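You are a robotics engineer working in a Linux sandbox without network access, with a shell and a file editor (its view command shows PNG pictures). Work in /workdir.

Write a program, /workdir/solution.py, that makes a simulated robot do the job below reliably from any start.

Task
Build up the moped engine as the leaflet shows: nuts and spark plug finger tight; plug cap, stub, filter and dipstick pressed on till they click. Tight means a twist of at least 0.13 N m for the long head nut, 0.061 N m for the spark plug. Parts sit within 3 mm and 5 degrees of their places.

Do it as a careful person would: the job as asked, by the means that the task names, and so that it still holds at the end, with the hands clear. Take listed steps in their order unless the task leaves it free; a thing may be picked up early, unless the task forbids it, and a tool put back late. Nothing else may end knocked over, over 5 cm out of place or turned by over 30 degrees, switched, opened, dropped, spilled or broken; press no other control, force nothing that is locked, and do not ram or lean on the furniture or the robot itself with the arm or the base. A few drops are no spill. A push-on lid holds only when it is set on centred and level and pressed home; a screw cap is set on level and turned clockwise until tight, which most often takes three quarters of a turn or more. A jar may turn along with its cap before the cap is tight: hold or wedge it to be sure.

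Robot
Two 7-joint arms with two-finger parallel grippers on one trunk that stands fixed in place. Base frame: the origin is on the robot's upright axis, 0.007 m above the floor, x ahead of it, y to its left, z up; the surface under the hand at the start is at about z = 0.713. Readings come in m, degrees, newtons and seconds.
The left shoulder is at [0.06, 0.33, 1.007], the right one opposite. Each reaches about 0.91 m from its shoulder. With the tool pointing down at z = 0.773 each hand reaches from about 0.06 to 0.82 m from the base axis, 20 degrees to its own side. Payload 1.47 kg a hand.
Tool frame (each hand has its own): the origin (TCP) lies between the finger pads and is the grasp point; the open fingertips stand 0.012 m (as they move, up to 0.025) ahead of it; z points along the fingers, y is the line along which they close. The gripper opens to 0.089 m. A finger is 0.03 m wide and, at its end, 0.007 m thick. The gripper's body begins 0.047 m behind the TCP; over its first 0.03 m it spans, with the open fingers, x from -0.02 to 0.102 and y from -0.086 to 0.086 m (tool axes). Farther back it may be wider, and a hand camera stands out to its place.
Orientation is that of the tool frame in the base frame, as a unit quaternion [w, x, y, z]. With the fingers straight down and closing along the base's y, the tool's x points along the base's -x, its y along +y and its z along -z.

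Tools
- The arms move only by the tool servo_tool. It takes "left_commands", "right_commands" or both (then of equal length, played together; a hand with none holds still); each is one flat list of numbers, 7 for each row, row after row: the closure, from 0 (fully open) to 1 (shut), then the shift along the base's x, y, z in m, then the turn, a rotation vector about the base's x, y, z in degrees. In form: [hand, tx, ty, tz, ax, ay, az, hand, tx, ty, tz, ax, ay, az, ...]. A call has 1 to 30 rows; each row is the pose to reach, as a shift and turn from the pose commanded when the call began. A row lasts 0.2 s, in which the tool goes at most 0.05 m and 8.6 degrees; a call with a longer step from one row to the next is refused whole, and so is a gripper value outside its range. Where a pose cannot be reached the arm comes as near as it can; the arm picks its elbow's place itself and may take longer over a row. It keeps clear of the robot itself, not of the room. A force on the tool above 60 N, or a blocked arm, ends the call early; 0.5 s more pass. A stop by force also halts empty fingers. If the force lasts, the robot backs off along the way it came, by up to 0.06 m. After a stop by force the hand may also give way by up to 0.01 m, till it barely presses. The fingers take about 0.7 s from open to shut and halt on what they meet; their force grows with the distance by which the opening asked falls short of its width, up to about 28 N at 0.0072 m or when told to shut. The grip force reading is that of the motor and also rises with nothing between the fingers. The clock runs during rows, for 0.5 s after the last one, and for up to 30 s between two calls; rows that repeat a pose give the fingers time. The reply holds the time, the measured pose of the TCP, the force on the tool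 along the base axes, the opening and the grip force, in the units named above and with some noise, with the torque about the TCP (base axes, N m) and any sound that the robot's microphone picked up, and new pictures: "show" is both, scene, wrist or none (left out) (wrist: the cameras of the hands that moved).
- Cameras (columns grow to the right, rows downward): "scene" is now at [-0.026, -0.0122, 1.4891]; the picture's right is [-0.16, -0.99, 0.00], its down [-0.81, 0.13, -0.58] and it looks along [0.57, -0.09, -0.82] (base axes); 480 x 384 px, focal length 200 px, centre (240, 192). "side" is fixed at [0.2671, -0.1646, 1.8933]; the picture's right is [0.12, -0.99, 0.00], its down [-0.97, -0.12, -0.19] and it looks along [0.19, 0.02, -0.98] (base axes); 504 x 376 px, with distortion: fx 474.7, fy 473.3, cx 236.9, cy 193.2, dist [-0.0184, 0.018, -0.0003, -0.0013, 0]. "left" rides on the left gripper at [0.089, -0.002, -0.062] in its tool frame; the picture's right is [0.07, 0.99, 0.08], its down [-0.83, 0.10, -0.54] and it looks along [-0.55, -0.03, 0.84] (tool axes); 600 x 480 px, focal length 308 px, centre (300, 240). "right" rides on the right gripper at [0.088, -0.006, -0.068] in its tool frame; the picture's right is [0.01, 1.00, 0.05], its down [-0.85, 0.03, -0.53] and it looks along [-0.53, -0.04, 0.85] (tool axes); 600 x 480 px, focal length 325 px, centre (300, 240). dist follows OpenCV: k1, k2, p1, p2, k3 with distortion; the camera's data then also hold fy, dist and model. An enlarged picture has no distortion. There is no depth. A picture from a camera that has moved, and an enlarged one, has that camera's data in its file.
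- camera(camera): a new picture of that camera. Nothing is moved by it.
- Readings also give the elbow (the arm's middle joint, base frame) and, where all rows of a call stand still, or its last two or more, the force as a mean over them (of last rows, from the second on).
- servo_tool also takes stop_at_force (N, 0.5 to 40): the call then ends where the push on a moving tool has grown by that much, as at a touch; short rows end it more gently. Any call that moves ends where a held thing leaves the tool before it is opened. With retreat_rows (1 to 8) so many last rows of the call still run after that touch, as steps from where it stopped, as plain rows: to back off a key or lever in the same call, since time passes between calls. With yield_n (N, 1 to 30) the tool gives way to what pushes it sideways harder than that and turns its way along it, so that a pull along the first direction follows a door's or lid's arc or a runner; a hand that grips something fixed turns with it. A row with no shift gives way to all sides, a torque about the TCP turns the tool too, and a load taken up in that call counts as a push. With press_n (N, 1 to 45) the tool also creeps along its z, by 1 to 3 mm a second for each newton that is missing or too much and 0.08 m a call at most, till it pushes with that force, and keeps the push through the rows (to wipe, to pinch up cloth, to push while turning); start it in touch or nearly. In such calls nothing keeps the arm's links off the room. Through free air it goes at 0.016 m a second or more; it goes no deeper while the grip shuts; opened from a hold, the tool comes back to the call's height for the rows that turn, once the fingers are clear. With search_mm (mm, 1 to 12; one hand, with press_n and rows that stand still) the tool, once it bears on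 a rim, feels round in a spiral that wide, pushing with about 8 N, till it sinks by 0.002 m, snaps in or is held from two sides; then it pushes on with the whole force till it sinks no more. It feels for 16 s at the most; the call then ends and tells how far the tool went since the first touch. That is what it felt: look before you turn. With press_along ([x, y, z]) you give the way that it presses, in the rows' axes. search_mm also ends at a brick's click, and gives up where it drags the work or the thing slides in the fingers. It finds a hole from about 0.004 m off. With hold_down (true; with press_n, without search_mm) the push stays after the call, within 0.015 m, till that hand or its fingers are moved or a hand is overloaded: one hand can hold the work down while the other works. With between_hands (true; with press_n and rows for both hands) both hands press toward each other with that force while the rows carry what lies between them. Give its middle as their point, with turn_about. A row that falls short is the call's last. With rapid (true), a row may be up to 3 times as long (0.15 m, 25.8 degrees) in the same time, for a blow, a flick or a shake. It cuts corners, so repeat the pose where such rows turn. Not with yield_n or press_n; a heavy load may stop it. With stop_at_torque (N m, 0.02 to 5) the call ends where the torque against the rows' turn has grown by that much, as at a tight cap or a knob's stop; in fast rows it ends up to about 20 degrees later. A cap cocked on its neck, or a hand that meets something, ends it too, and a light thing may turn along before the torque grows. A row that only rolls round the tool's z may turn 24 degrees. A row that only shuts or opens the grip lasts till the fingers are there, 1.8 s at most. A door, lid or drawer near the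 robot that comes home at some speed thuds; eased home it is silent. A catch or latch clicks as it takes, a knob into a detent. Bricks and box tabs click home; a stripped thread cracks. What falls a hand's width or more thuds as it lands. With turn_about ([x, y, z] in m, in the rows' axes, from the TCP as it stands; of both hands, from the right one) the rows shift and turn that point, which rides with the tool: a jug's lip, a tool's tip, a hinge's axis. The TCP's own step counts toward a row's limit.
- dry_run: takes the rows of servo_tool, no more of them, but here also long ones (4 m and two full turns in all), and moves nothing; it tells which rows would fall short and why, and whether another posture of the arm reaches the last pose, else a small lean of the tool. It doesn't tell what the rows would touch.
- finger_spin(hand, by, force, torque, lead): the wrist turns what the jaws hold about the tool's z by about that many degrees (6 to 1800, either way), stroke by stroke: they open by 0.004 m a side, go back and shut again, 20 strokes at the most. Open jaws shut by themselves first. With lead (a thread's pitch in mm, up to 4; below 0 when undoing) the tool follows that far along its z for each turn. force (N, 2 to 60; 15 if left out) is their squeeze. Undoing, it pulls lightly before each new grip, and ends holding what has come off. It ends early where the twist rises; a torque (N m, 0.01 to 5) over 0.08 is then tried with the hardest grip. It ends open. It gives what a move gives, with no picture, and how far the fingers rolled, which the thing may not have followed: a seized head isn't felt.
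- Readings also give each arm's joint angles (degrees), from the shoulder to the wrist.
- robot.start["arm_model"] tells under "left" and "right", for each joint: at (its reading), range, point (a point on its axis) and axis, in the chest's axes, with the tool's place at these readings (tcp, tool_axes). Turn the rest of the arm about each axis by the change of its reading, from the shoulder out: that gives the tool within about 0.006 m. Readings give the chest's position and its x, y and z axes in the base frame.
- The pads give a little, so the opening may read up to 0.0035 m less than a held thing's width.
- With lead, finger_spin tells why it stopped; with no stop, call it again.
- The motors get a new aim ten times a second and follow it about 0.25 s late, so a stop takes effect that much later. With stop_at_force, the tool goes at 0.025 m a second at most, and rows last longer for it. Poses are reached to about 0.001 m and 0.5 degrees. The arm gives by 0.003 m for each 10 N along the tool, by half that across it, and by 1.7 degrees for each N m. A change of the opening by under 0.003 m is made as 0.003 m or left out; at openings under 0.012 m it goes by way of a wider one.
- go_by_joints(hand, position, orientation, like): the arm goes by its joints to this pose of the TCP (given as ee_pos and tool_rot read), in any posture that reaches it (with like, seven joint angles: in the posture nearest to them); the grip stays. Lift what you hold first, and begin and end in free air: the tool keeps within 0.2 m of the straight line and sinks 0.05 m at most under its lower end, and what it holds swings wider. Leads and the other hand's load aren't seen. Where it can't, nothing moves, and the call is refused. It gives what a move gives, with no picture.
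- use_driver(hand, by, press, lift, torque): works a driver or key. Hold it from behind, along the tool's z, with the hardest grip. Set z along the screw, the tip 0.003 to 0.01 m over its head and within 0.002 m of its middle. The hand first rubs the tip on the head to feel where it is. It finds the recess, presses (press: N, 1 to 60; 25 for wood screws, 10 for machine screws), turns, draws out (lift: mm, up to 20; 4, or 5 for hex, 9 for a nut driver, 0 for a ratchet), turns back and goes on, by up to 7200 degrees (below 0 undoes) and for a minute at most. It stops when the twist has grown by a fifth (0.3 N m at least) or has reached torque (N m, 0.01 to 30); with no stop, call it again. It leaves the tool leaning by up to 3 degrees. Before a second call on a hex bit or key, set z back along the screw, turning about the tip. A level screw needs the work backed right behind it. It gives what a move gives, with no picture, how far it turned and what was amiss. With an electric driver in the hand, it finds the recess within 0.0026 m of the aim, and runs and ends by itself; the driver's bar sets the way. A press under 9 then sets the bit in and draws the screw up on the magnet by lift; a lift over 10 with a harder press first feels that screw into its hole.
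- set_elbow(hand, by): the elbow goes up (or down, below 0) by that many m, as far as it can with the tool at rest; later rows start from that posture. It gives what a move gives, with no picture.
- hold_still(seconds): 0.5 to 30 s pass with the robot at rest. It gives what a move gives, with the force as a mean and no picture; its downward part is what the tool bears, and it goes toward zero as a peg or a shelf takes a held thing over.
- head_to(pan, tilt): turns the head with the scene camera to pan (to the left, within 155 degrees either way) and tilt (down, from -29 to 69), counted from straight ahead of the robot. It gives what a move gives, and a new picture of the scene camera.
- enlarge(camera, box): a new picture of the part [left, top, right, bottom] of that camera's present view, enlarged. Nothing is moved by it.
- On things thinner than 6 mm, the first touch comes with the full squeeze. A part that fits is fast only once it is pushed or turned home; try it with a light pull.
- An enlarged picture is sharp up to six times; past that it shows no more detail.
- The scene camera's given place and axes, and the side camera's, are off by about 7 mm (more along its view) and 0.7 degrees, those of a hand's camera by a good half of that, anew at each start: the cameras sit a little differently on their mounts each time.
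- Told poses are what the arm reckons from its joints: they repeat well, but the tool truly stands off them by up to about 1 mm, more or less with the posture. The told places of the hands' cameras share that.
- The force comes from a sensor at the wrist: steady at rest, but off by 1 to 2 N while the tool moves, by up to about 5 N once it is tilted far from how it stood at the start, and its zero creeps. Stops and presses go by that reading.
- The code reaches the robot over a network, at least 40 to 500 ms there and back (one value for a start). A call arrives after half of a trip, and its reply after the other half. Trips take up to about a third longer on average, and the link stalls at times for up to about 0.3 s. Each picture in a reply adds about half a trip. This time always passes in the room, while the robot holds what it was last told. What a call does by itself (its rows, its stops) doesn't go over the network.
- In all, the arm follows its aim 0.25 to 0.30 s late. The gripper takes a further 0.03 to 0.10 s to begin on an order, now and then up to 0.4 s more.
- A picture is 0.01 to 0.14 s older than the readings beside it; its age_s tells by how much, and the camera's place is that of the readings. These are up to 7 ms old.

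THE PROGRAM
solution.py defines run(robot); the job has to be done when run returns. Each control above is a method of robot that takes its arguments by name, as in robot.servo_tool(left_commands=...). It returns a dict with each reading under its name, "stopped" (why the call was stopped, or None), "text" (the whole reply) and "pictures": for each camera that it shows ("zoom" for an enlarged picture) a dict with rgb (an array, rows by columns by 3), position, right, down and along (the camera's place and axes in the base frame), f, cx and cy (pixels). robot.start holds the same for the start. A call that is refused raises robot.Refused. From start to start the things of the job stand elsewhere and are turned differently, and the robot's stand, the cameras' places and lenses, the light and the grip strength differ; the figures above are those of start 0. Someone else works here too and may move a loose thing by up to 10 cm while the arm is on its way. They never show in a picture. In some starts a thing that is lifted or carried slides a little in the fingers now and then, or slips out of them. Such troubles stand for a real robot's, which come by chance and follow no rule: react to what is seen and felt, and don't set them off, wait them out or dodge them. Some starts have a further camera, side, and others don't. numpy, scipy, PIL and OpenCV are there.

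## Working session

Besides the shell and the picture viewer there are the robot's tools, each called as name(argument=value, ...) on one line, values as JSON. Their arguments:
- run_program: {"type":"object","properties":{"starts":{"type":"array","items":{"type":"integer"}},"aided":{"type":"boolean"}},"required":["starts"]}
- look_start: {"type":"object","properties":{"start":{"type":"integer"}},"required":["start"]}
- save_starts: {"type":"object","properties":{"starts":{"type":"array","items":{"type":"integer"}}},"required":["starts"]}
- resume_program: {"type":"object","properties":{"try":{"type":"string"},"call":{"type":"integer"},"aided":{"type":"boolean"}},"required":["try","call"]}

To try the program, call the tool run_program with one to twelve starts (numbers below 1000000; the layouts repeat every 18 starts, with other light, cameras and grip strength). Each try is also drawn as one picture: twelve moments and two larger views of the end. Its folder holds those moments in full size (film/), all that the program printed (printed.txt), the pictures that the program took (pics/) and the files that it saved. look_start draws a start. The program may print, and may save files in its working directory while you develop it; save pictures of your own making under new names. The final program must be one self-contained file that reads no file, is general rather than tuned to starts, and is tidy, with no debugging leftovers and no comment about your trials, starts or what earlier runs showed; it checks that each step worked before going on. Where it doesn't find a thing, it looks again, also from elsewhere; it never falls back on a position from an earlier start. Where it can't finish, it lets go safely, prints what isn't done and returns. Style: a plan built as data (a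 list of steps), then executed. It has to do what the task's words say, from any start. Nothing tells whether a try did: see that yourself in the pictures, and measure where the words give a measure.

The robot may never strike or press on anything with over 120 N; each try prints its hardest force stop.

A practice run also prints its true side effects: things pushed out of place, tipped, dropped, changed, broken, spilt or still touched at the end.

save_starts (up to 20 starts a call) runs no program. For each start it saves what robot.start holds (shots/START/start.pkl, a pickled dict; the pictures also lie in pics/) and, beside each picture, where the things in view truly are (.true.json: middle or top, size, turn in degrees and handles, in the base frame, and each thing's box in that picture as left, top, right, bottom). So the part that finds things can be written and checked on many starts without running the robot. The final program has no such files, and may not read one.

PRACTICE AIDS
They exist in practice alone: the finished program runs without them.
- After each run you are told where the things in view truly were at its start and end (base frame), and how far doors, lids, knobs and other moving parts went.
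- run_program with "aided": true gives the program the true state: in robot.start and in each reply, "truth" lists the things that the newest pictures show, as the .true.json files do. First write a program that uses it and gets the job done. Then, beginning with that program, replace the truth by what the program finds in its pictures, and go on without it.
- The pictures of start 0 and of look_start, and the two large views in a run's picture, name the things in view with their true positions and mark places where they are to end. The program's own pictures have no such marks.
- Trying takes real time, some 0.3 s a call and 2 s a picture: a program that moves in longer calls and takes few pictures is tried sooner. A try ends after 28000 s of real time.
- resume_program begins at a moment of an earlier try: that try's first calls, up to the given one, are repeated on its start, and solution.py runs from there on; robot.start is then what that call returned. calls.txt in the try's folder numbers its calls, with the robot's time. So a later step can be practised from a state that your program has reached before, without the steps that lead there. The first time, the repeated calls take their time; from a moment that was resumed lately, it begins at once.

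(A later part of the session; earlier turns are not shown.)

```bash
cd /workdir && sed -n 212,292p src/90_job.py
```

```text
    def choose(self, part, hold, places, way, extra):
        """The easiest way to take the part to one of the places: its cost, the arm, the grasp and the place."""
        width, families = hold.width * self.bench.size, np.array(list(self.grasps(part, hold)))
        grasps, options = families.reshape(-1, 4, 4), [(np.finfo(float).max, None, None, None)]
        for arm in self.arms:
            picks = arm.costs([pick_way(grasp) for grasp in grasps], width + OPENING, [part])
            picks[self.bench.crowding(carried(grasps, arm.hand(width)), [part]).max(1) > 1.35] = np.inf
            for family, pick in zip(families, picks.reshape(len(families), -1)):
                if np.isfinite(pick.min()):
                    grasp = family[self.easiest(pick)[0]]
                    put = arm.costs([way(tool) for tool in places @ inv(part.pose) @ grasp], width + OPENING, [part])
                    options.append((extra(grasp) + pick.min() + put.min(), arm, grasp, places[put.argmin()]))
        return options[self.easiest([option[0] for option in options])[0]]

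    def pick(self, arm, part, grasp, hold):
        bench, width = self.bench, hold.width * self.bench.size
        self.turn_to(arm).set_gap(width + OPENING)
        arm.travel(*pick_way(grasp))
        views, screens = [arm.look(part.middle + grid(*[part.shape.radius + 0.005] * 2))], bench.fixtures
        fit = search(part.shape, [part.pose], grid(4 * MM, 0.5 * MM), views, 0.5 * MM, screens, 200)[0]
        fit = refine(part.shape, fit.pose, views, (2, 2, 0.2, 0, 0, 5), 1.5 * MM, screens)
        note("hover", part, fit, views)  #D
        if fit.score < 0.38:
            raise Trouble(f"the {part.kind.name} has been moved")
        grasp, part.pose = fit.pose @ inv(part.pose) @ grasp, fit.pose
        arm.move(grasp @ shift(-0.03 * Z))
        if not arm.feel(raised(grasp, 3 * MM)):
            reach = (fingertip(width + OPENING) - fingertip(width)) * grasp[2, 2]
            low = Thing(finger_shape(width), grasp).bottom - bench.height
            if arm.feel(raised(grasp, -reach - 3 * MM if 0 < low < MM else 0), 3, 0.008):
                arm.move(raised(arm.tool, reach + 0.5 * MM))
            arm.set_gap(0 if hold.skew else width - SQUEEZE)
            print("  gripped", round(arm.gap / bench.size, 1), ((arm.tool - grasp)[:3, 3] / MM).round(1))  #D
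            if (3 * MM if hold.skew else width - 4 * MM) < arm.gap < width + 4 * MM:
                self.rest = part.pose
                arm.take(part)
                arm.grip[1, 3] -= apply(arm.grip, hold.heights[0] * bench.size * Z)[1]
                on_engine = part.bottom > bench.height + 0.05
                if not arm.feel(raised(arm.tool, 0.03 + on_engine * max(bench.engine.top - part.bottom, 0)), 20):
                    return
            arm.held = None
            arm.set_gap(width + OPENING)
        arm.move(grasp @ shift(-0.06 * Z))
        raise Trouble(f"the fingers did not get the {part.kind.name}")

    def measure_grip(self, arm):
        """Sees how the part sits in the fingers, and tells whether it has slid."""
        part, axes = arm.held, arm.tool[:3, :3]
        view = arm.look(part.middle + grid(*[0.7 * part.shape.radius + 5 * MM] * 2, (X, Y, Z)))
        screens, pads = self.bench.fixtures, apply(arm.tool, (fingertip(arm.gap) - 5 * MM) * Z)

        def fit_within(tilts, reach):
            poses = [about(pads, turn(axes[:, 1], by)) @ part.pose for by in tilts]
            rough = search(part.shape, poses, grid(reach, 0.8 * MM, axes.T[::2]), [view], 0.4 * MM, screens, 200)[0]
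            return refine(part.shape, rough.pose, [view], (1, 0.3, 1, 1, 3, 1), 1.5 * MM, screens, axes)

        fits = [fit_within([0], 0), fit_within([0], 4 * MM), fit_within(range(-21, 22, 3), 10 * MM)]
        fit = fits[np.argmax([fit.score - doubt for fit, doubt in zip(fits, (0, 0.03, 0.07))])]
        note("grip", part, fit, [view], arm.tool)  #D
        if fit.score < 0.35:
            return False
        moved = norm(apply(fit.pose - part.pose, part.shape.corners), axis=1).max()
        arm.grip, part.pose = inv(arm.tool) @ fit.pose, fit.pose
        return moved > 2.5 * MM

    def put_down(self, arm, places):
        """Sets the held part down at the easiest of the places."""
        part = arm.held
        self.measure_grip(arm)
        ways = [pick_way(raised(place, by) @ inv(arm.grip)) for by in (2 * MM, 10 * MM) for place in places]
        k, = self.easiest(arm.costs(ways, arm.gap + OPENING, [part]) + np.repeat([0, 1], len(places)))
        place = places[k % len(places)]
        arm.travel(raised(ways[k][-1], 0.04), ways[k][-1])
        self.measure_grip(arm)
        arm.feel(raised(place, -5 * MM) @ inv(arm.grip), speed=0.015)
        arm.release()
        part.pose = place
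        arm.move(raised(arm.tool, 0.05))

    def makeshift_holds(self, part, hold):
```

```bash
cd /workdir && cat src/40_parts.py src/50_bench.py
```

```text
# ---------------------------------------------------------------- the kit (mm, at its nominal size)

STUDS = [(-24, -22), (24, 22), (-24, 22), (24, -22)]
STUD_TOP, DECK, CASE_TOP = 207.5, 100, 90
INTAKE, BARE_CASE, OIL_HOLE = (86, 0), (113, 0), (140, 0)
PEGS, PEG_TOP, RIB_TOP = [(0, -69), (0, -23), (0, 23), (0, 69)], 16, 15.6


def holes(bore, radius, z):
    return [disc(bore, z, 48)] + [disc(radius, z, at=stud) for stud in STUDS]


ENGINE = dict(
    solids=[block(235, 140, 0, 4, at=(57.5, 0)), block(122, 65.3, 89, CASE_TOP, at=(95, 0)),
            block(68.4, 61.5, 85, 99), lathe((17.8, DECK), (17.8, 142.4), (17.2, 143.4)),
            *(lathe((2.7, DECK), (2.7, 192), (3, 192), (3, 206), (2, STUD_TOP), sides=16, at=s) for s in STUDS)],
    bulk=[block(202, 63, 4, 89, at=(61, 0)),
          apply(shift(0, 0, 50) @ turn(X, 90), lathe((38, -52), (38, 53), (33, 58)))],
    marks=[disc(11.9, CASE_TOP, at=INTAKE), disc(4.3, CASE_TOP, at=OIL_HOLE),
           *(disc(4.9, 6, 16, (x, y)) for x in (-48, 163) for y in (-58, 58))])

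# hue: None for bare metal; period: the turn (degrees) after which it looks alike, 0 if it is round;
# ring: radius and height of the round edge that gives it away when it stands; face: those of a circle of its hue;
# rests: the ways it may be found, as its tilt and the height of what it rests on.
Kind = namedtuple("Kind", "name hue period ring face rests drawing")

BASE_GASKET = Kind("base gasket", 175, 180, (20, 1.5), (24, 1.5), [(0, RIB_TOP), (0, 0), (0, 7)], dict(
    solids=[block(68.1, 58.1, 0, 1.5, 5.3)], marks=holes(20, 4, 1.5)))
HEAD_GASKET = Kind("copper head gasket", 43, 180, (20, 1.5), (24, 1.5), [(0, RIB_TOP), (0, 0), (0, 7)], dict(
    solids=[block(64.1, 58.1, 0, 1.5, 5.3)], marks=holes(20, 4, 1.5)))
BARREL = Kind("cylinder barrel", None, 180, (19.6, 66), (25, 66), [(0, 0)], dict(
    solids=[block(96.2, 60.1, 61, 62.9, 11.6)], bulk=[block(62, 60, 0, 66, 5.4), block(95, 59.5, 10, 61, 12)],
    marks=[*holes(19.6, 3.9, 66), slab(62.2, 60.1, 66, 5.4)]))
HEAD = Kind("cylinder head", None, 180, (7, 22), (14, 22), [(0, 0)], dict(
    solids=[block(2.3, w, 8, 32, at=(s * x, 0)) for s in (-1, 1) for x, w in ((36.5, 55), (41.5, 51), (46.5, 45.4))],
    bulk=[block(66, 60, 0, 22, 6), block(95.4, 60, 2, 5, 10)],
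    marks=[*holes(7.1, 3.9, 22), slab(66.1, 60.1, 22, 6), slab(95.6, 60.1, 5, 10)]))
WASHER = Kind("washer", 62, 0, (7.65, 4), (6, 4), [(0, 0), (0, 5), (0, PEG_TOP), (90, 0)], dict(
    solids=[lathe((7.65, 0), (7.65, 4))], marks=[disc(4.1, 4)]))
NUT = Kind("head nut", None, 60, (6.8, 22), (2, 13), [(90, 0), (0, 0), (90, 5)], dict(
    solids=[lathe((7.5, 0), (7.5, 22.1), sides=6), lathe((6.3, 21.5), (5.75, 24.6), (3.3, 26.5))],
    marks=[disc(3.3, 0)[::-1]]))
PLUG = Kind("spark plug", None, 0, (6, 59), (2, 42), [(95, 0), (0, 0), (0, 6)], dict(
    solids=[lathe((5.6, 0), (6.5, 1), (6.5, 13), (9.5, 13), (9.5, 16)), lathe((6, 24), (6, 59), (2.7, 59), (2.7, 66))],
    bulk=[lathe((10, 16), (10, 24))]))
CAP = Kind("plug cap", 20, 0, (7, 43), (4, 22), [(90, 0), (0, 0)], dict(
    solids=[lathe((10.2, 0), (10.2, 29.8), (7.5, 34), (7.5, 41.8), (6, 44))], marks=[disc(8, 0)[::-1]]))
DIPSTICK = Kind("dipstick", 238, 0, (10, 48), (4, 40), [(90, 0), (0, 6)], dict(
    solids=[lathe((2.4, 0), (3.45, 2), (3.45, 18.6), (4.75, 21.9), (4.75, 30), (10.6, 30), (10.6, 47.2), (9, 49))]))
STUB = Kind("intake stub", None, 0, (6.9, 29), (14, 19), [(0, 0), (0, 6), (56, 0), (134, 0), (90, 0), (180, 0)], dict(
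    solids=[lathe((11.5, 0), (11.5, 9.6), (18, 9.6), (18, 19.4), (9.9, 19.4), (9.9, 25), (8.8, 29))],
    marks=[disc(6.9, 29)]))
FILTER = Kind("air filter", None, 0, (21.9, 46), (10, 46), [(0, 0), (90, 0), (180, 0)], dict(
    solids=[lathe((14, 0), (14, 15.4), (21.9, 15.4), (21.9, 46))]))

DRILLED_BLOCK = Kind("drilled block", 47, 180, None, (10, 17), [(0, 0), (90, 0)], dict(solids=[block(40, 115, 0, 17)]))
CUBE = Kind("wooden cube", 47, 90, None, (13, 36), [(0, 0)], dict(solids=[block(35.5, 35.5, 0, 35.5)]))
PEG_BOARD = Kind("peg board", 47, 180, None, (10, 5), [(0, 0)], dict(
    solids=[block(32, 180, 0, 5)], bulk=[lathe((5, 5), (5, PEG_TOP), sides=12, at=peg) for peg in PEGS],
    marks=[disc(7.65, PEG_TOP + 4, at=peg) for peg in PEGS]))
GASKET_REST = Kind("gasket rest", 47, 180, None, (12, 6), [(0, 0)], dict(
    solids=[block(40, 193, 0, 6), *(block(32, 8, 6, RIB_TOP, at=(0, y)) for y in (-80, -27, 27, 80))]))

# What is on the bench, and how many of each; the plainer to see, the earlier it is looked for.
KIT = [(BARREL, 1), (BASE_GASKET, 1), (HEAD_GASKET, 1), (GASKET_REST, 1), (HEAD, 1), (FILTER, 1), (PEG_BOARD, 1),
       (WASHER, 4), (DRILLED_BLOCK, 1), (CUBE, 1), (CAP, 1), (DIPSTICK, 1), (PLUG, 1), (STUB, 1), (NUT, 4)]

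LEAFLET = dict(solids=[apply(turn(Y, 25), block(3, 420, 0, 310))], bulk=[block(190, 420, 0, 3, at=(95, 0))])
TABLE = dict(bulk=[block(700, 1200, -30, 0)], marks=[slab(700, 1200, 0)])
WALLS = dict(bulk=[block(3000, 1000, -1000, 2000, at=(0, 1095)), block(1000, 3000, -1000, 2000, at=(845, 0))])
STAND = dict(bulk=[block(400, 960, 0, 745, at=(-40, 0)), lathe((35, 0), (35, 1550), at=(-60, 0)),
                   *(lathe((62, 700), (62, 900), at=(60, y)) for y in (-330, 330))])


class Thing:
    """Something in the room: its shape and where it was last seen. A part has a kind, too."""

    def __init__(self, shape, at, kind=None):
        self.shape, self.pose, self.kind = shape, at, kind

    @property
    def middle(self):
        return apply(self.pose, self.shape.middle)

    @property
    def top(self):
        return apply(self.pose, self.shape.corners)[:, 2].max()

    @property
    def bottom(self):
        return apply(self.pose, self.shape.corners)[:, 2].min()

    @property
    def tilt(self):
        return angle(self.pose[:3, 2], Z)

    @property
    def is_flat(self):
        return self.shape.middle[2] < MM

    @property
    def is_rack(self):
        return self.kind and not self.kind.ring

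    def distance(self, points):
        return self.shape.distance(apply(inv(self.pose), points))

    def lies_in(self, other):
        """Whether its upper end is within the other thing, so that they cannot both be there."""
        return other.distance(apply(self.pose, [0.85 * self.shape.corners[:, 2].max() * Z]))[0] < 2 * MM

    def hides(self, points, eye, margin):
        back = inv(self.pose)
        return self.shape.hides(apply(back, points), apply(back, eye), margin)


def resting(shape, turned, level=0):
    """The pose of a shape that rests, so turned, at that level with its middle over the origin."""
    T = pose(turned[:3, :3]) @ shift(-shape.middle)
    return raised(T, level - Thing(shape, T).bottom)


# ---------------------------------------------------------------- finding things on the bench

SHOULDER, REACH = (0.06, 0.33), 0.81


def best(fits):
    return max(fits, key=lambda fit: fit.score)


def clearest(views, points, screens, count):
    """The views that show most of the points, and largest."""
    shares = [v.sees(points, screens).mean() ** 2 / v.pixel_size(points.mean(0)) for v in views]
    return [views[k] for k in np.argsort(shares)[::-1][:count] if shares[k] > 0]


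def tinted(tones, hue, width=24):
    """Where tones are of that hue (degrees), or without colour if there is none."""
    chroma = tones[..., 1] + 1j * tones[..., 2]
    if hue is None:
        return abs(chroma) < 0.17
    return (abs(chroma) > 0.14) & (abs(np.angle(chroma / np.exp(1j * np.radians(hue)), deg=True)) < width)


def footprint(corners):
    """A filter that answers best to a patch which has just the corners' outline."""
    half = int(abs(corners[:, :2]).max()) + 10
    patch = np.zeros((2 * half + 1,) * 2, np.float32)
    cv2.fillConvexPoly(patch, cv2.convexHull((corners[:, :2] + half).round().astype(np.int32)), 1)
    return (cv2.GaussianBlur(patch, (0, 0), 1.2) - 0.5 * cv2.GaussianBlur(patch, (0, 0), 5)) / patch.sum()


class Bench:
    """The table and what is known to stand on it."""

    def __init__(self):
        self.table = self.walls = self.engine = self.surveyed = self.leaflet = self.size = None
        self.parts, self.mounted, self.unexplored, self.shapes, self.sightings = [], [], [], {}, {}
        self.stand = Thing(Shape(**STAND, size=MM), np.eye(4))

    def find_table(self, overview, views=()):
        """Finds the table, which has a wall at its back and one at its left: roughly, or finely with hand views."""
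        top = Shape(**TABLE, size=MM)
        poses = [shift(0.62, 0, self.height if views else 0.72) @ turn(Z, yaw) for yaw in np.arange(-18, 19, 1.5)]
        fit = search(top, poses, grid(0.28, 0.01), [overview], 8 * MM, count=200)[0]
        fit = refine(top, fit.pose, [overview], (20, 20, 0 if views else 8, 0, 0, 3), 25 * MM, self.things(), count=900)
        if views:
            poses = [fit.pose @ turn(Z, by) for by in np.arange(-3, 3.1, 0.3)]
            fit = search(top, poses, grid(0.04, 0.003), views, 2.5 * MM, self.things(), 300)[0]
            fit = refine(top, fit.pose, views, (5, 5, 0, 0, 0, 1), 5 * MM, self.things(), count=900)
        self.table_score = fit.score  #D
        if fit.score < 0.2:
            raise Trouble("the table is not in view")
        self.table, self.walls = Thing(top, fit.pose), Thing(Shape(**WALLS, size=MM), fit.pose)

    def keep_above(self, height):
        """Has the hands stay that far (mm) above the table, on which unknown things stand."""
        self.unexplored = [Thing(Shape(bulk=[block(700, 1200, 0, height)], size=MM), self.table.pose)]

    @property
    def height(self):
        return self.table.pose[2, 3]

    def things(self, *but):
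        return [t for t in (self.engine, self.leaflet, *self.parts) if t and t not in but]

    @property
    def fixtures(self):
        """The things that nobody moves and that cannot have been mistaken."""
        return [self.engine, self.leaflet, *self.mounted]

    def all_of(self, kind):
        return [part for part in self.parts if part.kind is kind]

    def crowding(self, group, but=()):
        """For each of the balls, the share of its room that something takes: 0 if none, from 1 on in touch."""
        flat = group.reshape(-1, 5)
        reach, gaps = flat[:, 3] + flat[:, 4], flat[:, 4].copy()
        for thing in filter(None, [self.table, self.walls, self.stand, *self.unexplored, *self.things(*but)]):
            near = np.flatnonzero(norm(flat[:, :3] - thing.middle, axis=1) < thing.shape.radius + reach)
            gaps[near] = np.minimum(gaps[near], thing.distance(flat[near, :3]) - flat[near, 3])
        return (1 - gaps / flat[:, 4]).reshape(group.shape[:-1])

    def cells(self, step):
        """A grid over the table's top."""
        x, y, _ = self.table.shape.corners.max(0)
        return apply(self.table.pose, np.mgrid[-x:x:step, -y:y:step, :1][..., 0].transpose(1, 2, 0))

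    def free_places(self, part, rest):
        """Poses in which the part rests as in the given one, turned all ways, on bare spots of the table."""
        spots = self.cells(0.06)[2:-3, 3:-1].reshape(-1, 3)
        room = np.min([thing.distance(spots) for thing in self.things(part)], 0) - part.shape.radius
        merit = np.minimum(room, 0.06) - 0.1 * norm(spots[:, :2] - (0.45, 0), axis=1)
        return np.array([shift(spot) @ turn(Z, yaw) @ resting(part.shape, rest)
                         for spot in spots[np.argsort(-merit)[:14]] for yaw in range(0, 360, 30)])

    def lanes(self, part):
        """Ways to drag a flat part till one end juts over the front or the right edge, and how cramped they are."""
        table, start = self.table, np.r_[part.middle[:2], self.height]
        bends = apply(inv(table.pose), self.cells(0.03)[2:-3, 2:-3].reshape(-1, 3))
        bends, sides = np.tile(bends, (2, 1)), np.repeat([0, 1], len(bends))
        ends = np.where(np.eye(3)[sides], table.shape.corners.min(0) + 9 * MM, bends)
        corners = apply(table.pose, np.stack([bends, ends]))
        spots = np.r_[np.linspace(start, corners[0], 20), np.linspace(*corners, 20)]
        room = np.min([thing.distance(spots.reshape(-1, 3) + 5 * MM * Z) for thing in self.things(part)], 0)
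        cramp = 1 + (np.maximum(part.shape.radius + 8 * MM - room, 0) / (3 * MM)) ** 2
        costs = np.sum(cramp.reshape(40, -1)[1:] * norm(np.diff(spots, axis=0), axis=2), 0)
        order = np.argsort(costs)
        distinct = order[np.sort(np.unique(ends[order] // 0.06, axis=0, return_index=True)[1])[:12]]
        lanes, yaw = [], heading(part.pose[:, 0])
        for k in distinct:
            by = (heading(table.pose[:, sides[k]]) - yaw + 90) % 180 - 90
            lanes.append([shift(spots[n, k]) @ turn(Z, yaw + by * min(n / 30, 1)) for n in (0, 10, 20, 30, 39)])
        return np.array(lanes), costs[distinct]

    def tones(self, view, colours):
        """The tones of colours from a view, counted from those of the bare table."""
        if view.ground is None:
            cells = self.cells(0.015).reshape(-1, 3)
            bare = view.project(cells[view.sees(cells, [self.engine, self.leaflet])])
            view.ground = np.median(tones_of(sample(view.smooth, bare) if len(bare) > 9 else view.smooth[0]), 0)
        return tones_of(colours) - view.ground

    def find_engine(self, views, spots):
        """Finds the engine, and by it the table's height and the size of the kit."""
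        levels = self.height + np.arange(-30, 30) * MM
        over = spots[:, 2] - levels[:, None]
        level = levels[np.argmax(np.sum(abs(over) < 2.5 * MM, 1) - np.sum(abs(over + 15 * MM) < 11 * MM, 1))]
        found = []
        for size, tile in itertools.product((0.965, 1.03), grid(0.16, 0.16)):
            centre = np.r_[apply(self.table.pose, tile)[:2], level]
            poses = [shift(centre) @ turn(Z, heading(self.table.pose[:, 0]) + yaw) for yaw in range(-110, -69, 5)]
            near = clearest(views, centre + grid(0.1, 0.05) + 0.08 * Z, (), 4)
            if near:
                found.append((search(Shape(**ENGINE, size=size * MM), poses, grid(0.08, 0.005), near, 2.5 * MM,
                                     count=150)[0], size))
        fits = []
        for fit, size in sorted(found, key=lambda f: -f[0].score)[:3]:
            near = clearest(views, apply(fit.pose, Shape(**ENGINE, size=MM).corners[::9]), (), 8)
            for reach in (6 * MM, 4 * MM, 2.5 * MM):
                fit = refine(Shape(**ENGINE, size=size * MM), fit.pose, near, (5, 5, 4, 0, 0, 3), reach, growth=0.03,
                             count=600)
                size *= fit.growth
            fits.append(fit._replace(growth=size))
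        fit = best(fits)
        if fit.score < 0.35:
            raise Trouble("the engine is not in view")
        self.size, self.surveyed = fit.growth * MM, fit.pose
        self.engine = Thing(Shape(**ENGINE, size=self.size), fit.pose)
        self.table.pose = shift(Z * (fit.pose[2, 3] - self.height)) @ self.table.pose

    def lift(self, by):
        for thing in (self.table, self.engine, self.leaflet):
            thing.pose = raised(thing.pose, by)
        self.surveyed = self.engine.pose

    def height_error(self, views):
        """How much higher than it is the engine appears in these views."""
        engine = self.engine
        near = clearest(views, apply(engine.pose, engine.shape.corners[::9]), (), 8)
        return (refine(engine.shape, engine.pose, near, (3, 3, 3, 0, 0, 1), 4 * MM, count=600).pose - engine.pose)[2, 3]

    def find_leaflet(self, overview, views):
        plain = [overview.without_print(0.03)] + [view.without_print(0.08) for view in views]
        poses = [shift(0.78, 0, self.height) @ turn(Z, yaw) for yaw in range(-20, 21, 2)]
        fits = []
        for size in np.arange(0.9, 1.12, 0.04) * MM:
            shape = Shape(**LEAFLET, size=size)
            fit = search(shape, poses, grid(0.3, 0.01), plain[:1], 7 * MM, count=200)[0]
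            near = plain[:1] + clearest(plain[1:], apply(fit.pose, grid(0.22, 0.02, [Y])), [self.engine], 6)
            fit = search(shape, [fit.pose @ turn(Z, yaw) for yaw in range(-4, 5, 2)], grid(0.05, 0.004), near, 4 * MM,
                         [self.engine], 200)[0]
            fit = refine(shape, fit.pose, near, (15, 15, 0, 0, 1, 3), 12 * MM, [self.engine], growth=0.02)
            fits.append(fit._replace(growth=size * fit.growth))
        self.leaflet = Thing(Shape(**LEAFLET, size=best(fits).growth), best(fits).pose)

    def shape(self, kind):
        if kind.name not in self.shapes:
            self.shapes[kind.name] = Shape(**kind.drawing, size=self.size)
        return self.shapes[kind.name]

    def mosaic(self, views, cells, screens):
        """The mean of the tones that the views show at the cells, leaving out the screens."""
        total, weights = 0, 0.1
        for view in views:
            free = cv2.distanceTransform(np.pad(1 - view.cover(view.screens + screens), 1), cv2.DIST_L2, 3)
            weight = view.flatten((free[1:-1, 1:-1] - 2).clip(0, 15) / 15, cells)
            weight *= (cells - view.eye) @ view.camera[:3, 2] > 0
            total += view.flatten(self.tones(view, view.smooth), cells) * weight[..., None]
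            weights += weight
        return total / weights[..., None]

    def hints(self, kind, rest, views, screens):
        """Places that suggest such a thing, the best first: by its ring if it stands, else as a patch."""
        shape, step = self.shape(kind), 1.5 * MM
        ringed = kind.ring and rest[2, 2] > 0.999
        cells = self.cells(step) + Z * apply(rest, self.size * kind.ring[1] * Z if ringed else shape.middle)
        tones = self.mosaic(views, cells, screens)
        if ringed:
            v, u = np.mgrid[-20:21, -20:21]
            ring = np.exp(-(np.hypot(u, v) - self.size * kind.ring[0] / step) ** 2 + 2j * np.arctan2(v, u))
            field = edge_field(tones, 0.06) / abs(ring).sum()
            lure = cv2.filter2D(field[..., 0], -1, ring.real) + cv2.filter2D(field[..., 1], -1, ring.imag)
        else:
            lure = tinted(tones, kind.hue).astype(np.float32)
            if kind.hue is None:
                brush = cv2.getStructuringElement(cv2.MORPH_ELLIPSE, (15, 15))
                light, dark = (cv2.morphologyEx(sign * tones[..., 0], cv2.MORPH_TOPHAT, brush) for sign in (1, -1))
                lure = np.maximum(light, 0.5 * dark) * (0.3 + 0.7 * lure)
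            stamps = [footprint(apply(turn(Z, yaw) @ rest, shape.corners) / step) for yaw in range(0, 180, 12)]
            lure = np.max([cv2.filter2D(np.pad(lure[4:-4, 4:-4], 4), -1, stamp) for stamp in stamps], 0)
        for thing in screens:
            margin = 12 * MM if thing is self.leaflet else 3 * MM
            near = norm(cells - thing.middle, axis=2) < thing.shape.radius + margin
            lure[near] *= thing.distance(cells[near]) > margin
        peaks = (lure == ndimage.maximum_filter(lure, int(min(1.6 * shape.radius, 0.05) / step))) & (lure > 0.01)
        peaks &= np.hypot(cells[..., 0] - SHOULDER[0], abs(cells[..., 1]) - SHOULDER[1]) < REACH
        peaks[-16:] = peaks[:, -16:] = False
        return cells[peaks][np.argsort(-lure[peaks])]

    def by_colour(self, kind, fit, views, screens):
        """The fit, marked down if little of the thing's face has the colour that it should have."""
        face = apply(fit.pose, self.size * disc(*kind.face, 12))
        tones = np.vstack([self.tones(v, sample(v.smooth, v.project(face[v.sees(face, screens)]))) for v in views])
        lit = tones[:, 0] + 0.6 * norm(tones[:, 1:], axis=1) > -0.4
        return fit._replace(score=fit.score * min(1, 2 * np.sum(lit & tinted(tones, kind.hue)) / max(len(tones), 1)))

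    def recognise(self, kind, place, views, rests, reach, screens, slack):
        """The best fit of such a thing within reach of a place, resting in one of these ways and turned any way."""
        shape, fits = self.shape(kind), []
        step = np.clip(shape.radius / 25, 1.2 * MM, 2.4 * MM)
        for rest in rests:
            yaws = np.arange(0, 360 if abs(rest[2, 2]) < 0.999 else kind.period + 1e-3, min(0.3 / shape.radius, 12))
            poses = [shift(*place[:2], self.height) @ turn(Z, yaw) @ rest for yaw in yaws]
            fits += search(shape, poses, grid(reach, step), views[:4], 0.7 * step, screens, 70)[:4]
        fits = [refine(shape, fit.pose, views, slack, 2 * step, screens, count=120)
                for fit in sorted(fits, key=lambda fit: -fit.score)[:3 + len(rests)]]
        return best(self.by_colour(kind, fit, views, screens) for fit in fits)

    def find(self, kind, views, count, known):
        """Fits of things of that kind, apart from the known things, the likeliest first."""
        shape, fits = self.shape(kind), []
        for tilt, support in kind.rests:
            if sum(fit.score > 0.4 for fit in fits) >= count:
                break
            rest = resting(shape, turn(Y, tilt), support * MM)
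            reach = 4 * MM if kind.ring and not tilt else min(shape.radius / 2, 25 * MM)
            taken = [thing for thing in known if not (support and thing.is_rack)]
            for place in self.hints(kind, rest, views, taken)[:2 * count + 6]:
                near = clearest(views, place + grid(shape.radius, shape.radius), known, 6)
                if near:
                    fit = self.recognise(kind, place, near, [rest], reach, known, (3, 3, 1, 0, 0, 8))
                    fit.pose[2, 3] = self.height + rest[2, 3]
                    if not any(map(Thing(shape, fit.pose, kind).lies_in, known)):
                        fits.append(fit)
        apart = []
        for fit in sorted(fits, key=lambda fit: -fit.score):
            if all(shape.distance(apply(inv(other.pose) @ fit.pose, [shape.middle]))[0] > 4 * MM for other in apart):
                apart.append(fit)
        return apart

    def find_kit(self, views):
        """Finds the things on the table: the washers by the board that they are on, the gasket rest by its load."""
        self.parts = []
        for kind, count in KIT:
            if kind is WASHER:
                poses = [board.pose @ shift(np.multiply((*peg, PEG_TOP), self.size))
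                         for board in self.all_of(PEG_BOARD) for peg in PEGS]
            elif kind is GASKET_REST:
                load = [part.middle[:2] for part in self.parts if part.is_flat and part.bottom > self.height + 0.01]
                poses = [shift(*(a + b) / 2, self.height) @ turn(Z, heading(a - b) + 90)
                         for a, b in itertools.combinations(load, 2)]
            else:
                poses = [fit.pose for fit in self.find(kind, views, count, self.things())[:count] if fit.score > 0.24]
            self.parts += [Thing(self.shape(kind), T, kind) for T in poses]

    def confirm(self, part):
        """Takes in a part that was seen from close by, and forgets the loose things that were thought to be there."""
        others = [other for other in self.parts if other is not part]
        self.parts = [part] + [other for other in others if other in self.mounted or not part.lies_in(other)]

    def sight_engine(self, view, hand):
        """Corrects the place of the engine, with all that is on it, to where that hand last saw it from above."""
        drawing = {key: list(group) for key, group in ENGINE.items()}
        for part in self.mounted:
            inside = inv(self.engine.pose) @ part.pose
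            for key, group in part.kind.drawing.items():
                drawing[key] += [apply(inside, solid * self.size) / self.size for solid in group]
        shape, screens = Shape(**drawing, size=self.size), self.things(self.engine, *self.mounted)
        sight = view.rays(view.size[None] / 2)[0]
        axes = Rotation.align_vectors(sight, Z)[0].as_matrix()
        fit = search(shape, [self.surveyed], grid(4 * MM, 0.5 * MM, axes.T[:2]), [view], 0.5 * MM, screens, 2000)[0]
        fit = refine(shape, fit.pose, [view], (1, 1, 0.3, 0, 0, 0), MM, screens, axes, count=4000)
        note("engine", Thing(shape, self.surveyed), fit, [view], screens=screens)  #D
        if fit.score > 0.3 and angle(sight, -Z) < 68:
            self.sightings[hand] = fit.pose
        change = self.sightings.get(hand, self.surveyed) @ inv(self.engine.pose)
        for thing in (self.engine, *self.mounted):
            thing.pose = change @ thing.pose
```

```bash
cd /workdir && cat dev/harness.py dev/build.py dev/m_first.py dev/off.py dev/sum.sh dev/lg.sh dev/spy.sh; ls runs | tail -12
```

```text
import pickle, base64, zlib, time, traceback, io
np.set_printoptions(suppress=True, linewidth=200, precision=4)
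DEV = dict(n=0, t=0, k=0, t0=time.time())
import builtins
LOG = open('log.txt', 'w')
def print(*a, file=None, flush=True):
    builtins.print(*a, file=file or LOG, flush=True)
class Spy:
    def __init__(self, robot): self._r = robot; self.start = robot.start; self.Refused = robot.Refused; self.log = open('spy.txt', 'w')
    def __getattr__(self, name):
        f = getattr(self._r, name)
        def g(**kw):
            DEV['n'] += 1
            try: r = f(**kw)
            except self._r.Refused as ex:
                print(f"  [{DEV['n']}] {name} REFUSED {ex}", np.round(kw.get('like', 0)), [a.joints.round() for a in DEV['job'].arms]); DEV['n'] -= 1; raise
            DEV['t'] = r.get('time_s', DEV['t']); DEV['truth'] = r.get('truth') or DEV.get('truth')
            h = kw.get('hand') or ('left' if 'left_commands' in kw else 'right')
            short = {k: (np.round(v[-7:], 4).tolist(), len(v) // 7) if k.endswith('commands') else np.round(v, 3).tolist() if isinstance(v, list) else v for k, v in kw.items()}
            std = ('text', 'pictures', 'truth', 'time_s', 'chest position', 'chest axes', 'head pan, tilt')
            extra = {k: v for k, v in r.items() if k not in std and not k.startswith(('left_', 'right_', 'stopped ')) and 'joints allow' not in k and k != 'stops so far' and v is not None}
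            own = {k[len(h) + 1:]: v for k, v in r.items() if k.startswith(h + '_') and 'elbow' not in k}
            print(DEV['n'], DEV['t'], name, short, '->', own, extra, file=self.log, flush=True)
            if name not in ('camera', 'enlarge', 'head_to') and extra: print(f"  [{DEV['n']}]", ' | '.join(f"{'' if k == 'stopped' else k + ': '}{str(v).split('; the commanded')[0]}" for k, v in extra.items()).replace('the force on the tool changed by as much as was asked', 'F').replace('stopped in ', '').replace('it sank and bears again, or is held from two sides', 'SANK').replace(f'the {h} tool went since the first touch', 'went').replace('the twist at the wrist rose to the torque asked for', 'TIGHT'))
            if name == 'go_by_joints' and abs(np.array(kw['like']) - own['joint angles']).max() > 12: print('  POSTURE', short['like'], own['joint angles'])
            return r
        return g
def note(tag, thing, fit, views, frame=np.eye(4), screens=None):
    DEV['k'] += 1; name = f"n{DEV['n']:04d}_{DEV['k']:03d}_{tag}"
    if fit is not None:
        d = (apply(fit.pose, thing.shape.middle) - thing.middle) @ frame[:3, :3] / MM
        print(f"  {name} {fit.score:.2f}", d.round(1), (turn_between(thing.pose, fit.pose) @ frame[:3, :3]).round(1) if tag == 'grip' else round(angle(fit.pose[:3, 2], Z), 1) if tag == 'after' else '')
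    v = views[-1]; im = np.ascontiguousarray(v.rgb).copy()
    for T, col in ((thing.pose, (255, 0, 255)),) + (((fit.pose, (0, 255, 0)),) if fit is not None else ()):
        for u, w in outline(thing.shape, T, v, 2500 if thing.kind is None else 400, DEV['job'].bench.things(thing) if screens is None else screens)[1]: im[int(w), int(u)] = col
    cv2.imwrite(name + '.jpg', im[..., ::-1], [1, 92])
    pickle.dump(dict(tag=tag, kind=thing.kind and thing.kind.name, pose=thing.pose, fit=fit and tuple(fit), frame=frame, size=DEV['job'].bench.size,
                     things=[(t.kind and t.kind.name, t.pose) for t in DEV['job'].bench.things(thing)], engine=DEV['job'].bench.engine.pose, truth=DEV.get('truth'), mounted=[(t.kind.name, t.pose) for t in DEV['job'].bench.mounted],
                     views=[dict(rgb=x.rgb, f=x.f, cx=x.centre[0], cy=x.centre[1], camera=x.camera, tool=x.screens[0].pose, gap=2 * abs(x.screens[0].shape.corners[:8, 1]).min()) for x in views]), open(name + '.pkl', 'wb'))
def save_state(job, tag):
    b = job.bench
    def th(t, drawing): return (t.shape.radius / Shape(**drawing).radius, t.pose)
    st = dict(parked=[a.parked for a in job.arms], sightings=b.sightings, size=b.size, table=b.table.pose, engine=b.engine.pose, surveyed=b.surveyed, leaflet=th(b.leaflet, LEAFLET), parts=[(p.kind.name, *th(p, p.kind.drawing)) for p in b.parts],
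              mounted=[b.parts.index(p) for p in job.bench.mounted], arms=[(a.mount, a.fix, a.closure, a.eye, a.lens['f'], vars(a.chain)) for a in job.arms], n=DEV['n'])
    pickle.dump(st, open(f'state_{tag}.pkl', 'wb'))
def load_state(robot, st):
    K = {k.name: k for k in globals().values() if isinstance(k, Kind)}
    job = Job.__new__(Job); job.robot = robot; b = job.bench = Bench(); b.size = st['size']; b.surveyed = st.get('surveyed', st['engine'])
    b.table, b.walls = Thing(Shape(**TABLE, size=MM), st['table']), Thing(Shape(**WALLS, size=MM), st['table'])
    b.engine, b.leaflet = Thing(Shape(**ENGINE, size=b.size), st['engine']), Thing(Shape(**LEAFLET, size=st['leaflet'][0]), st['leaflet'][1])
    b.parts = [Thing(Shape(**K[n].drawing, size=s), T, K[n]) for n, s, T in st['parts']]
    job.bench.mounted = [b.parts[k] for k in st['mounted']]; job.arms = []; DEV['n'] = st['n']; r = robot.hold_still(seconds=0.5)
    for name, (mount, fix, cl, eye, f, chain) in zip(('right', 'left'), st['arms']):
        a = Arm.__new__(Arm); a.robot, a.bench, a.name, a.side = robot, b, name, 1 if name == 'left' else -1
        a.chain = Chain.__new__(Chain); vars(a.chain).update(chain); a.clicks = 0; a.read(r); a.lens = dict(rgb=np.zeros((480, 600, 3), 'u1'), f=f, cx=300, cy=240)
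        a.mounts, a.fix, a.eye, a.closure, a.held, a.grip = [mount] * 20, fix, eye, cl, None, None; a.aim = a.tool; a.clicks = 0; a.parked = st['parked'][len(job.arms)] if 'parked' in st else a.bulk(); job.arms.append(a)
    job.arms[0].other, job.arms[1].other = job.arms[::-1]
    job.last, job.setbacks, job.rest, job.searched = job.arms[0], 0, None, []; b.sightings = st.get('sightings', {})
    return job
def begin(robot):
    robot = Spy(robot)
    if STATE: job = DEV['job'] = load_state(robot, pickle.loads(zlib.decompress(base64.b64decode(STATE))))
    else:
        job = DEV['job'] = Job(robot); job.persist(job.survey); save_state(job, 0)
        print('survey', DEV['n'], DEV['t'], round(job.bench.size / MM, 3), job.bench.engine.pose[:3, 3], len(job.bench.parts))
    return job
def steps(job, upto=99):
    for k in range(len(job.bench.mounted), min(upto, len(PLAN))):
        print(f"STEP {k} {PLAN[k].kind.name} call {DEV['n']} t {DEV['t']} real {time.time() - DEV['t0']:.0f}", flush=True)
        try: job.persist(job.fit, PLAN[k])
        except Trouble as ex:
            print('TROUBLE', ex, [f.name for f in traceback.extract_tb(ex.__traceback__)]); return False
        except Exception:
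            print('CRASH', traceback.format_exc()); return False
        save_state(job, k + 1)
    for arm in (job.last, job.last.other): arm.park()
    print('DONE', DEV['n'], DEV['t'])
    return True
import fcntl, ctypes, os
cv2.setNumThreads(1)
def _gate(first, last):
    f0, f1 = getattr(Bench, first), getattr(Job, last)
    def a(*args):
        if not DEV.get('lock'): DEV['lock'] = open(f'/tmp/gate{os.getpid() // 7 % 3}', 'w'); fcntl.flock(DEV['lock'], fcntl.LOCK_EX)
        return f0(*args)
    def b(*args):
        try: return f1(*args)
        finally: View.blurred_edges.cache_clear(); ctypes.CDLL('libc.so.6').malloc_trim(0); DEV.get('lock') and DEV.pop('lock').close()
    setattr(Bench, first, a); setattr(Job, last, b)
_gate('find_engine', 'survey')
"""build.py [main.py [state.pkl]]; without arguments: the clean final file"""
import sys,glob,zlib,base64,pickle
s=''.join(open(f).read() for f in sorted(glob.glob('/workdir/src/*.py')))
if len(sys.argv)>1:
    st=None
    if len(sys.argv)>2:
        raw=open(sys.argv[2],'rb').read(); st=base64.b64encode(zlib.compress(raw)).decode(); print('call',pickle.loads(raw)['n'])
    s+=f'\nSTATE = {st!r}\n'+open('/workdir/dev/harness.py').read()+open(sys.argv[1]).read()
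else:
    s=''.join(l for l in s.splitlines(True) if not l.rstrip().endswith('#D'))
    for k,l in enumerate(s.splitlines()):
        if len(l)>120: print('long',k+1,l)
    print(len(s.splitlines()),'lines',len(s),'bytes')
compile(s,'solution.py','exec'); open('/workdir/solution.py','w').write(s)
def run(robot):
    job = begin(robot); steps(job)
"""offline job from a saved state"""
import glob,pickle,sys,time,os
exec(''.join(open(f).read() for f in sorted(glob.glob('/workdir/src/*.py'))))
os.chdir('/workdir/tmp'); STATE=None
exec(open('/workdir/dev/harness.py').read()); del print
def off_job(run,k,right=None,left=None):
    st=pickle.load(open(f'/workdir/runs/{run}/state_{k}.pkl','rb'))
    class R:
        class Refused(Exception): pass
        def hold_still(s,seconds):
            d={}
            for h in('left','right'):
                d.update({h+'_joint angles':[3,-53,0,126.5,0,106.5,3],h+'_wrist_force':[0,0,0],h+'_torque':[0,0,0],h+'_finger_gap':.066,h+'_tool_rot':[0,1,0,0],h+'_ee_pos':[.24,.32 if h=='left' else -.32,1.15]})
            return d
    job=load_state(R(),st); DEV['job']=job
    for a,j in zip(job.arms,(right,left)):
        def swing(goal,a=a):
            a.joints=np.array(goal,float); a.aim=a.tool=a.chain.forward(a.joints[None])[0][0]; a.trail.append(a.joints.round())
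        a.swing=swing; a.trail=[]
        if j is not None: a.swing(j)
    return job
#!/bin/bash
# sum.sh NNN: setbacks per step
for d in /workdir/runs/$1_*; do echo -n "${d##*start}: "; grep -E "^STEP|^Setback|^TROUBLE|^CRASH|^DONE|aside|drag " $d/log.txt | sed -E 's/^STEP ([0-9]+).*/\1/; s/Setback: (the )?/!/; s/ +aside.*/aside/; s/ +drag .*/drag/' | uniq -c | sed -E 's/^ +1 //; s/^ +([0-9]+) /\1x/' | tr '\n' ' ' | sed -E 's/([0-9]+ )+([0-9]+ )/\2/g'; echo; done
#!/bin/bash
# lg.sh run [from-regexp] [to-regexp]: compact log, one line per step
sed -n "/${2:-.}/,/${3:-^NEVER}/p" /workdir/runs/$1/log.txt | sed -E 's/n0*([0-9]+)_[0-9]+_//; s/ +/ /g; s/\[ /[/g; s/ \]/]/g; s/-0\.([] ])/0\1/g; s/\.([] ])/\1/g; s/\b0\./\./g; s/ \((left|right) hand\)//; s/, /,/g; s/row [0-9]+: //; s/fingers rolled: //; s/ \| strokes: [0-9]+//; s/ $//; s/ \| stops so far.*//; /stops so far/d; s/np.float64//g; /POSTURE/d; s/array//g; s/(Trying again|Setback): (the )?/!/; s/REFUSED it found.*/REFUSED/; s/(hover [.0-9]+) .*/\1/; s/^ //' | tr '\n' ';' | sed 's/STEP/\nSTEP/g'; echo
#!/bin/bash
# spy.sh run from to
awk -v a=$2 -v b=$3 '$1>=a && $1<=b' /workdir/runs/$1/spy.txt | sed -E "s/'tool_rot': \[[^]]*\], //; s/, 'joint angles': \[[^]]*\]//; s/\"(left|right) joints allow[^]]*\],? ?//; s/; the commanded.*//; s/'position.*'like'//; s/['{}]//g; s/_commands//; s/wrist_force/F/; s/finger_//; s/grasp_force/gf/; s/servo_tool //; s/the force on the tool changed by as much as was asked/force/; s/, / /g" | cut -c1-${4:-260}
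032_start64
033_start41
034_start41
035_start72
035_start73
035_start75
035_start76
035_start77
035_start81
035_start82
035_start84
035_start89
```

```bash
cd /workdir && dev/sum.sh 035; grep -h -B3 "slipped out" runs/035_*/log.txt | cut -c1-200 | head -70
```

```text
72: 8 aside !head nut has been moved. 11 aside 16 DONE 670 2090.4 
73: 8 aside 9 aside 11 !fingers did not get the head nut. !left arm stopped in row 4 (left hand): the force on the tool changed by as much as was asked; the commanded pose now lies on the row's line, as far along as the tool got. 2x!fingers did not get the head nut. 12 aside 13 aside 14 16x!there is no room for a hand. TROUBLE there is no room for a hand ['steps', 'persist', 'fit', 'finish', 'press', 'holds_fast', 'come_over', 'go', 'easiest'] 
75: 1 !cylinder barrel slipped out. 6 !washer does not go on. 8 aside 9 aside !fingers did not get the head nut. aside !head nut has been moved. aside 10 !head nut slipped out. aside 14 !intake stub slipped out. 3xaside !intake stub has been moved. aside !intake stub has been moved. aside !intake stub slipped out. 3xaside !intake stub has been moved. 4xaside !intake stub has been moved. 3xaside !intake stub has been moved. 4xaside !intake stub cannot be taken to its seat. 4xaside !intake stub cannot be taken to its seat. 4xaside !intake stub cannot be taken to its seat. 4xaside !intake stub cannot be taken to its seat. 4xaside !intake stub has been moved. 4xaside !intake stub has been moved. 2xaside !intake stub has been moved. TROUBLE the intake stub has been moved ['steps', 'persist', 'fit', 'bring', 'set_aside', 'pick'] 
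76: 1 !cylinder barrel slipped out. 8 aside 10 aside 13 aside 16 !air filter has been moved. !fingers did not get the air filter. DONE 715 2181.1 
77: 0 !base gasket slipped out. 2xdrag 10 aside !head nut slipped out. 12 aside !spark plug does not go on. 16 DONE 802 2091.3 
81: 0 3x!base gasket is not on its seat. 3 !cylinder head has been moved. !cylinder head slipped out. 6 aside !washer has been moved. aside !fingers did not get the washer. aside !washer has been moved. aside !washer has been moved. aside !washer has been moved. aside !washer has been moved. aside !washer has been moved. aside !washer has been moved. aside !washer has been moved. aside !washer has been moved. 8 aside 9 !head nut slipped out. 10 aside 3x!fingers did not get the head nut. 11 aside 6x!fingers did not get the head nut. 13 aside 16x!there is no room for a hand. TROUBLE there is no room for a hand ['steps', 'persist', 'fit', 'finish', 'press', 'clicks_home', 'come_over', 'go', 'easiest'] 
82: 7 aside !washer has been moved. aside !washer has been moved. aside !washer has been moved. !washer slipped out. 8 !fingers did not get the head nut. !head nut slipped out. aside 9 aside 12 aside 16 DONE 878 2260.0 
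84: 0 4x!base gasket is not on its seat. 10x!no base gasket is to be seen. TROUBLE no base gasket is to be seen ['steps', 'persist', 'fit', 'bring', 'locate'] 
89: 8 aside 9 aside 15 aside !dipstick has been moved. aside 16 DONE 703 2022.0 
  n0104_011_hover 0.95 [-0.   0.4  0.3] 
  gripped 60.1 [-0.4 -0.3  0.3]
  [109] row 6 (left hand): the held thing left the tool
Setback: the cylinder barrel slipped out.
--
  POSTURE [62.55, 1.85, -26.15, 126.3, 6.988, 84.287, 87.457] [75.9, 1.9, -39.8, 126.4, 7.4, 84.4, 86.9]
  [573] stopped (left hand): the held thing left the tool | heard: thud, thud
  POSTURE [-1.138, 21.227, 0.0, 88.414, 17.876, 101.773, 29.514] [17.8, -17.3, 0.6, 108.8, 17.8, 102.2, 29.4]
Setback: the head nut slipped out.
--
  n0773_173_hover 0.81 [ 0.9  0.5 -0.1] 
  gripped 35.5 [0.2 0.3 0.2]
  [778] row 7 (right hand): the held thing left the tool
Setback: the intake stub slipped out.
--
  n0941_201_grip 0.72 [-0.2  0.6  0.5] [ 0.1  0.9 -0.3]
  [942] stopped (right hand): the held thing left the tool
  POSTURE [22.488, 6.845, 0.0, 137.879, -2.328, 42.83, -5.422] [29.0, 18.5, -0.8, 123.4, -11.6, 42.1, -56.0]
Setback: the intake stub slipped out.
--
  n0098_011_hover 0.85 [-0.   0.1  0.1] 
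  gripped 59.7 [0.  0.2 0. ]
  [103] row 7 (left hand): the held thing left the tool
Setback: the cylinder barrel slipped out.
--
  [65] go_by_joints REFUSED it found no way there; nothing moved [  3.  12.  -2. 115. -86.  16.  87.] [array([  3., -53.,  -0., 126.,   0., 106.,   3.]), array([ -29.,   11.,   -5.,  132., -157.,  -50
  [65] stopped (left hand): the held thing left the tool
  POSTURE [-12.922, 11.527, -3.675, 123.727, -121.432, -17.279, 64.127] [-23.9, 14.7, -3.7, 125.8, -133.0, -37.7, 48.2]
Setback: the base gasket slipped out.
--
  [463] row 4 (left hand): F
  gripped 14.8 [-0.1  0.2 -1.1]
  [466] row 6 (left hand): the held thing left the tool
Setback: the head nut slipped out.
--
  n0249_044_hover 0.89 [-0.1  0.2  0.1] 
  gripped 60.1 [-0.1 -0.7 -0.3]
  [254] row 6 (left hand): the held thing left the tool
Setback: the cylinder head slipped out.
--
  [620] go_by_joints REFUSED it found no way there; nothing moved [ 45.  42.   0.  57. -48.  89. -79.] [array([  6.,  48.,  -2.,  81., -26.,  85., 147.]), array([  3., -53.,   0., 126.,   0., 107.,   
  [620] stopped (right hand): the held thing left the tool
  POSTURE [25.527, 44.838, -1.05, 68.971, -36.658, 86.922, 33.775] [8.5, 42.2, -1.2, 85.6, -27.8, 77.8, 124.9]
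Setback: the head nut slipped out.
--
  gripped 15.7 [ 0.1 -0.   0.3]
  [359] stopped (right hand): the held thing left the tool | heard: thud
  POSTURE [28.431, 33.819, 0.0, 61.901, 9.525, 80.679, -68.285] [15.1, 25.7, 2.8, 91.6, 7.2, 66.6, -112.7]
Setback: the washer slipped out.
--
  gripped 15.0 [ 0.1 -0.4 -1.7]
  [463] stopped (left hand): the held thing left the tool | heard: thud
  POSTURE [45.222, 36.582, -2.0, 53.41, -38.48, 75.123, 72.954] [47.7, 50.5, -1.4, 61.2, -42.4, 64.8, 82.6]
Setback: the head nut slipped out.
```

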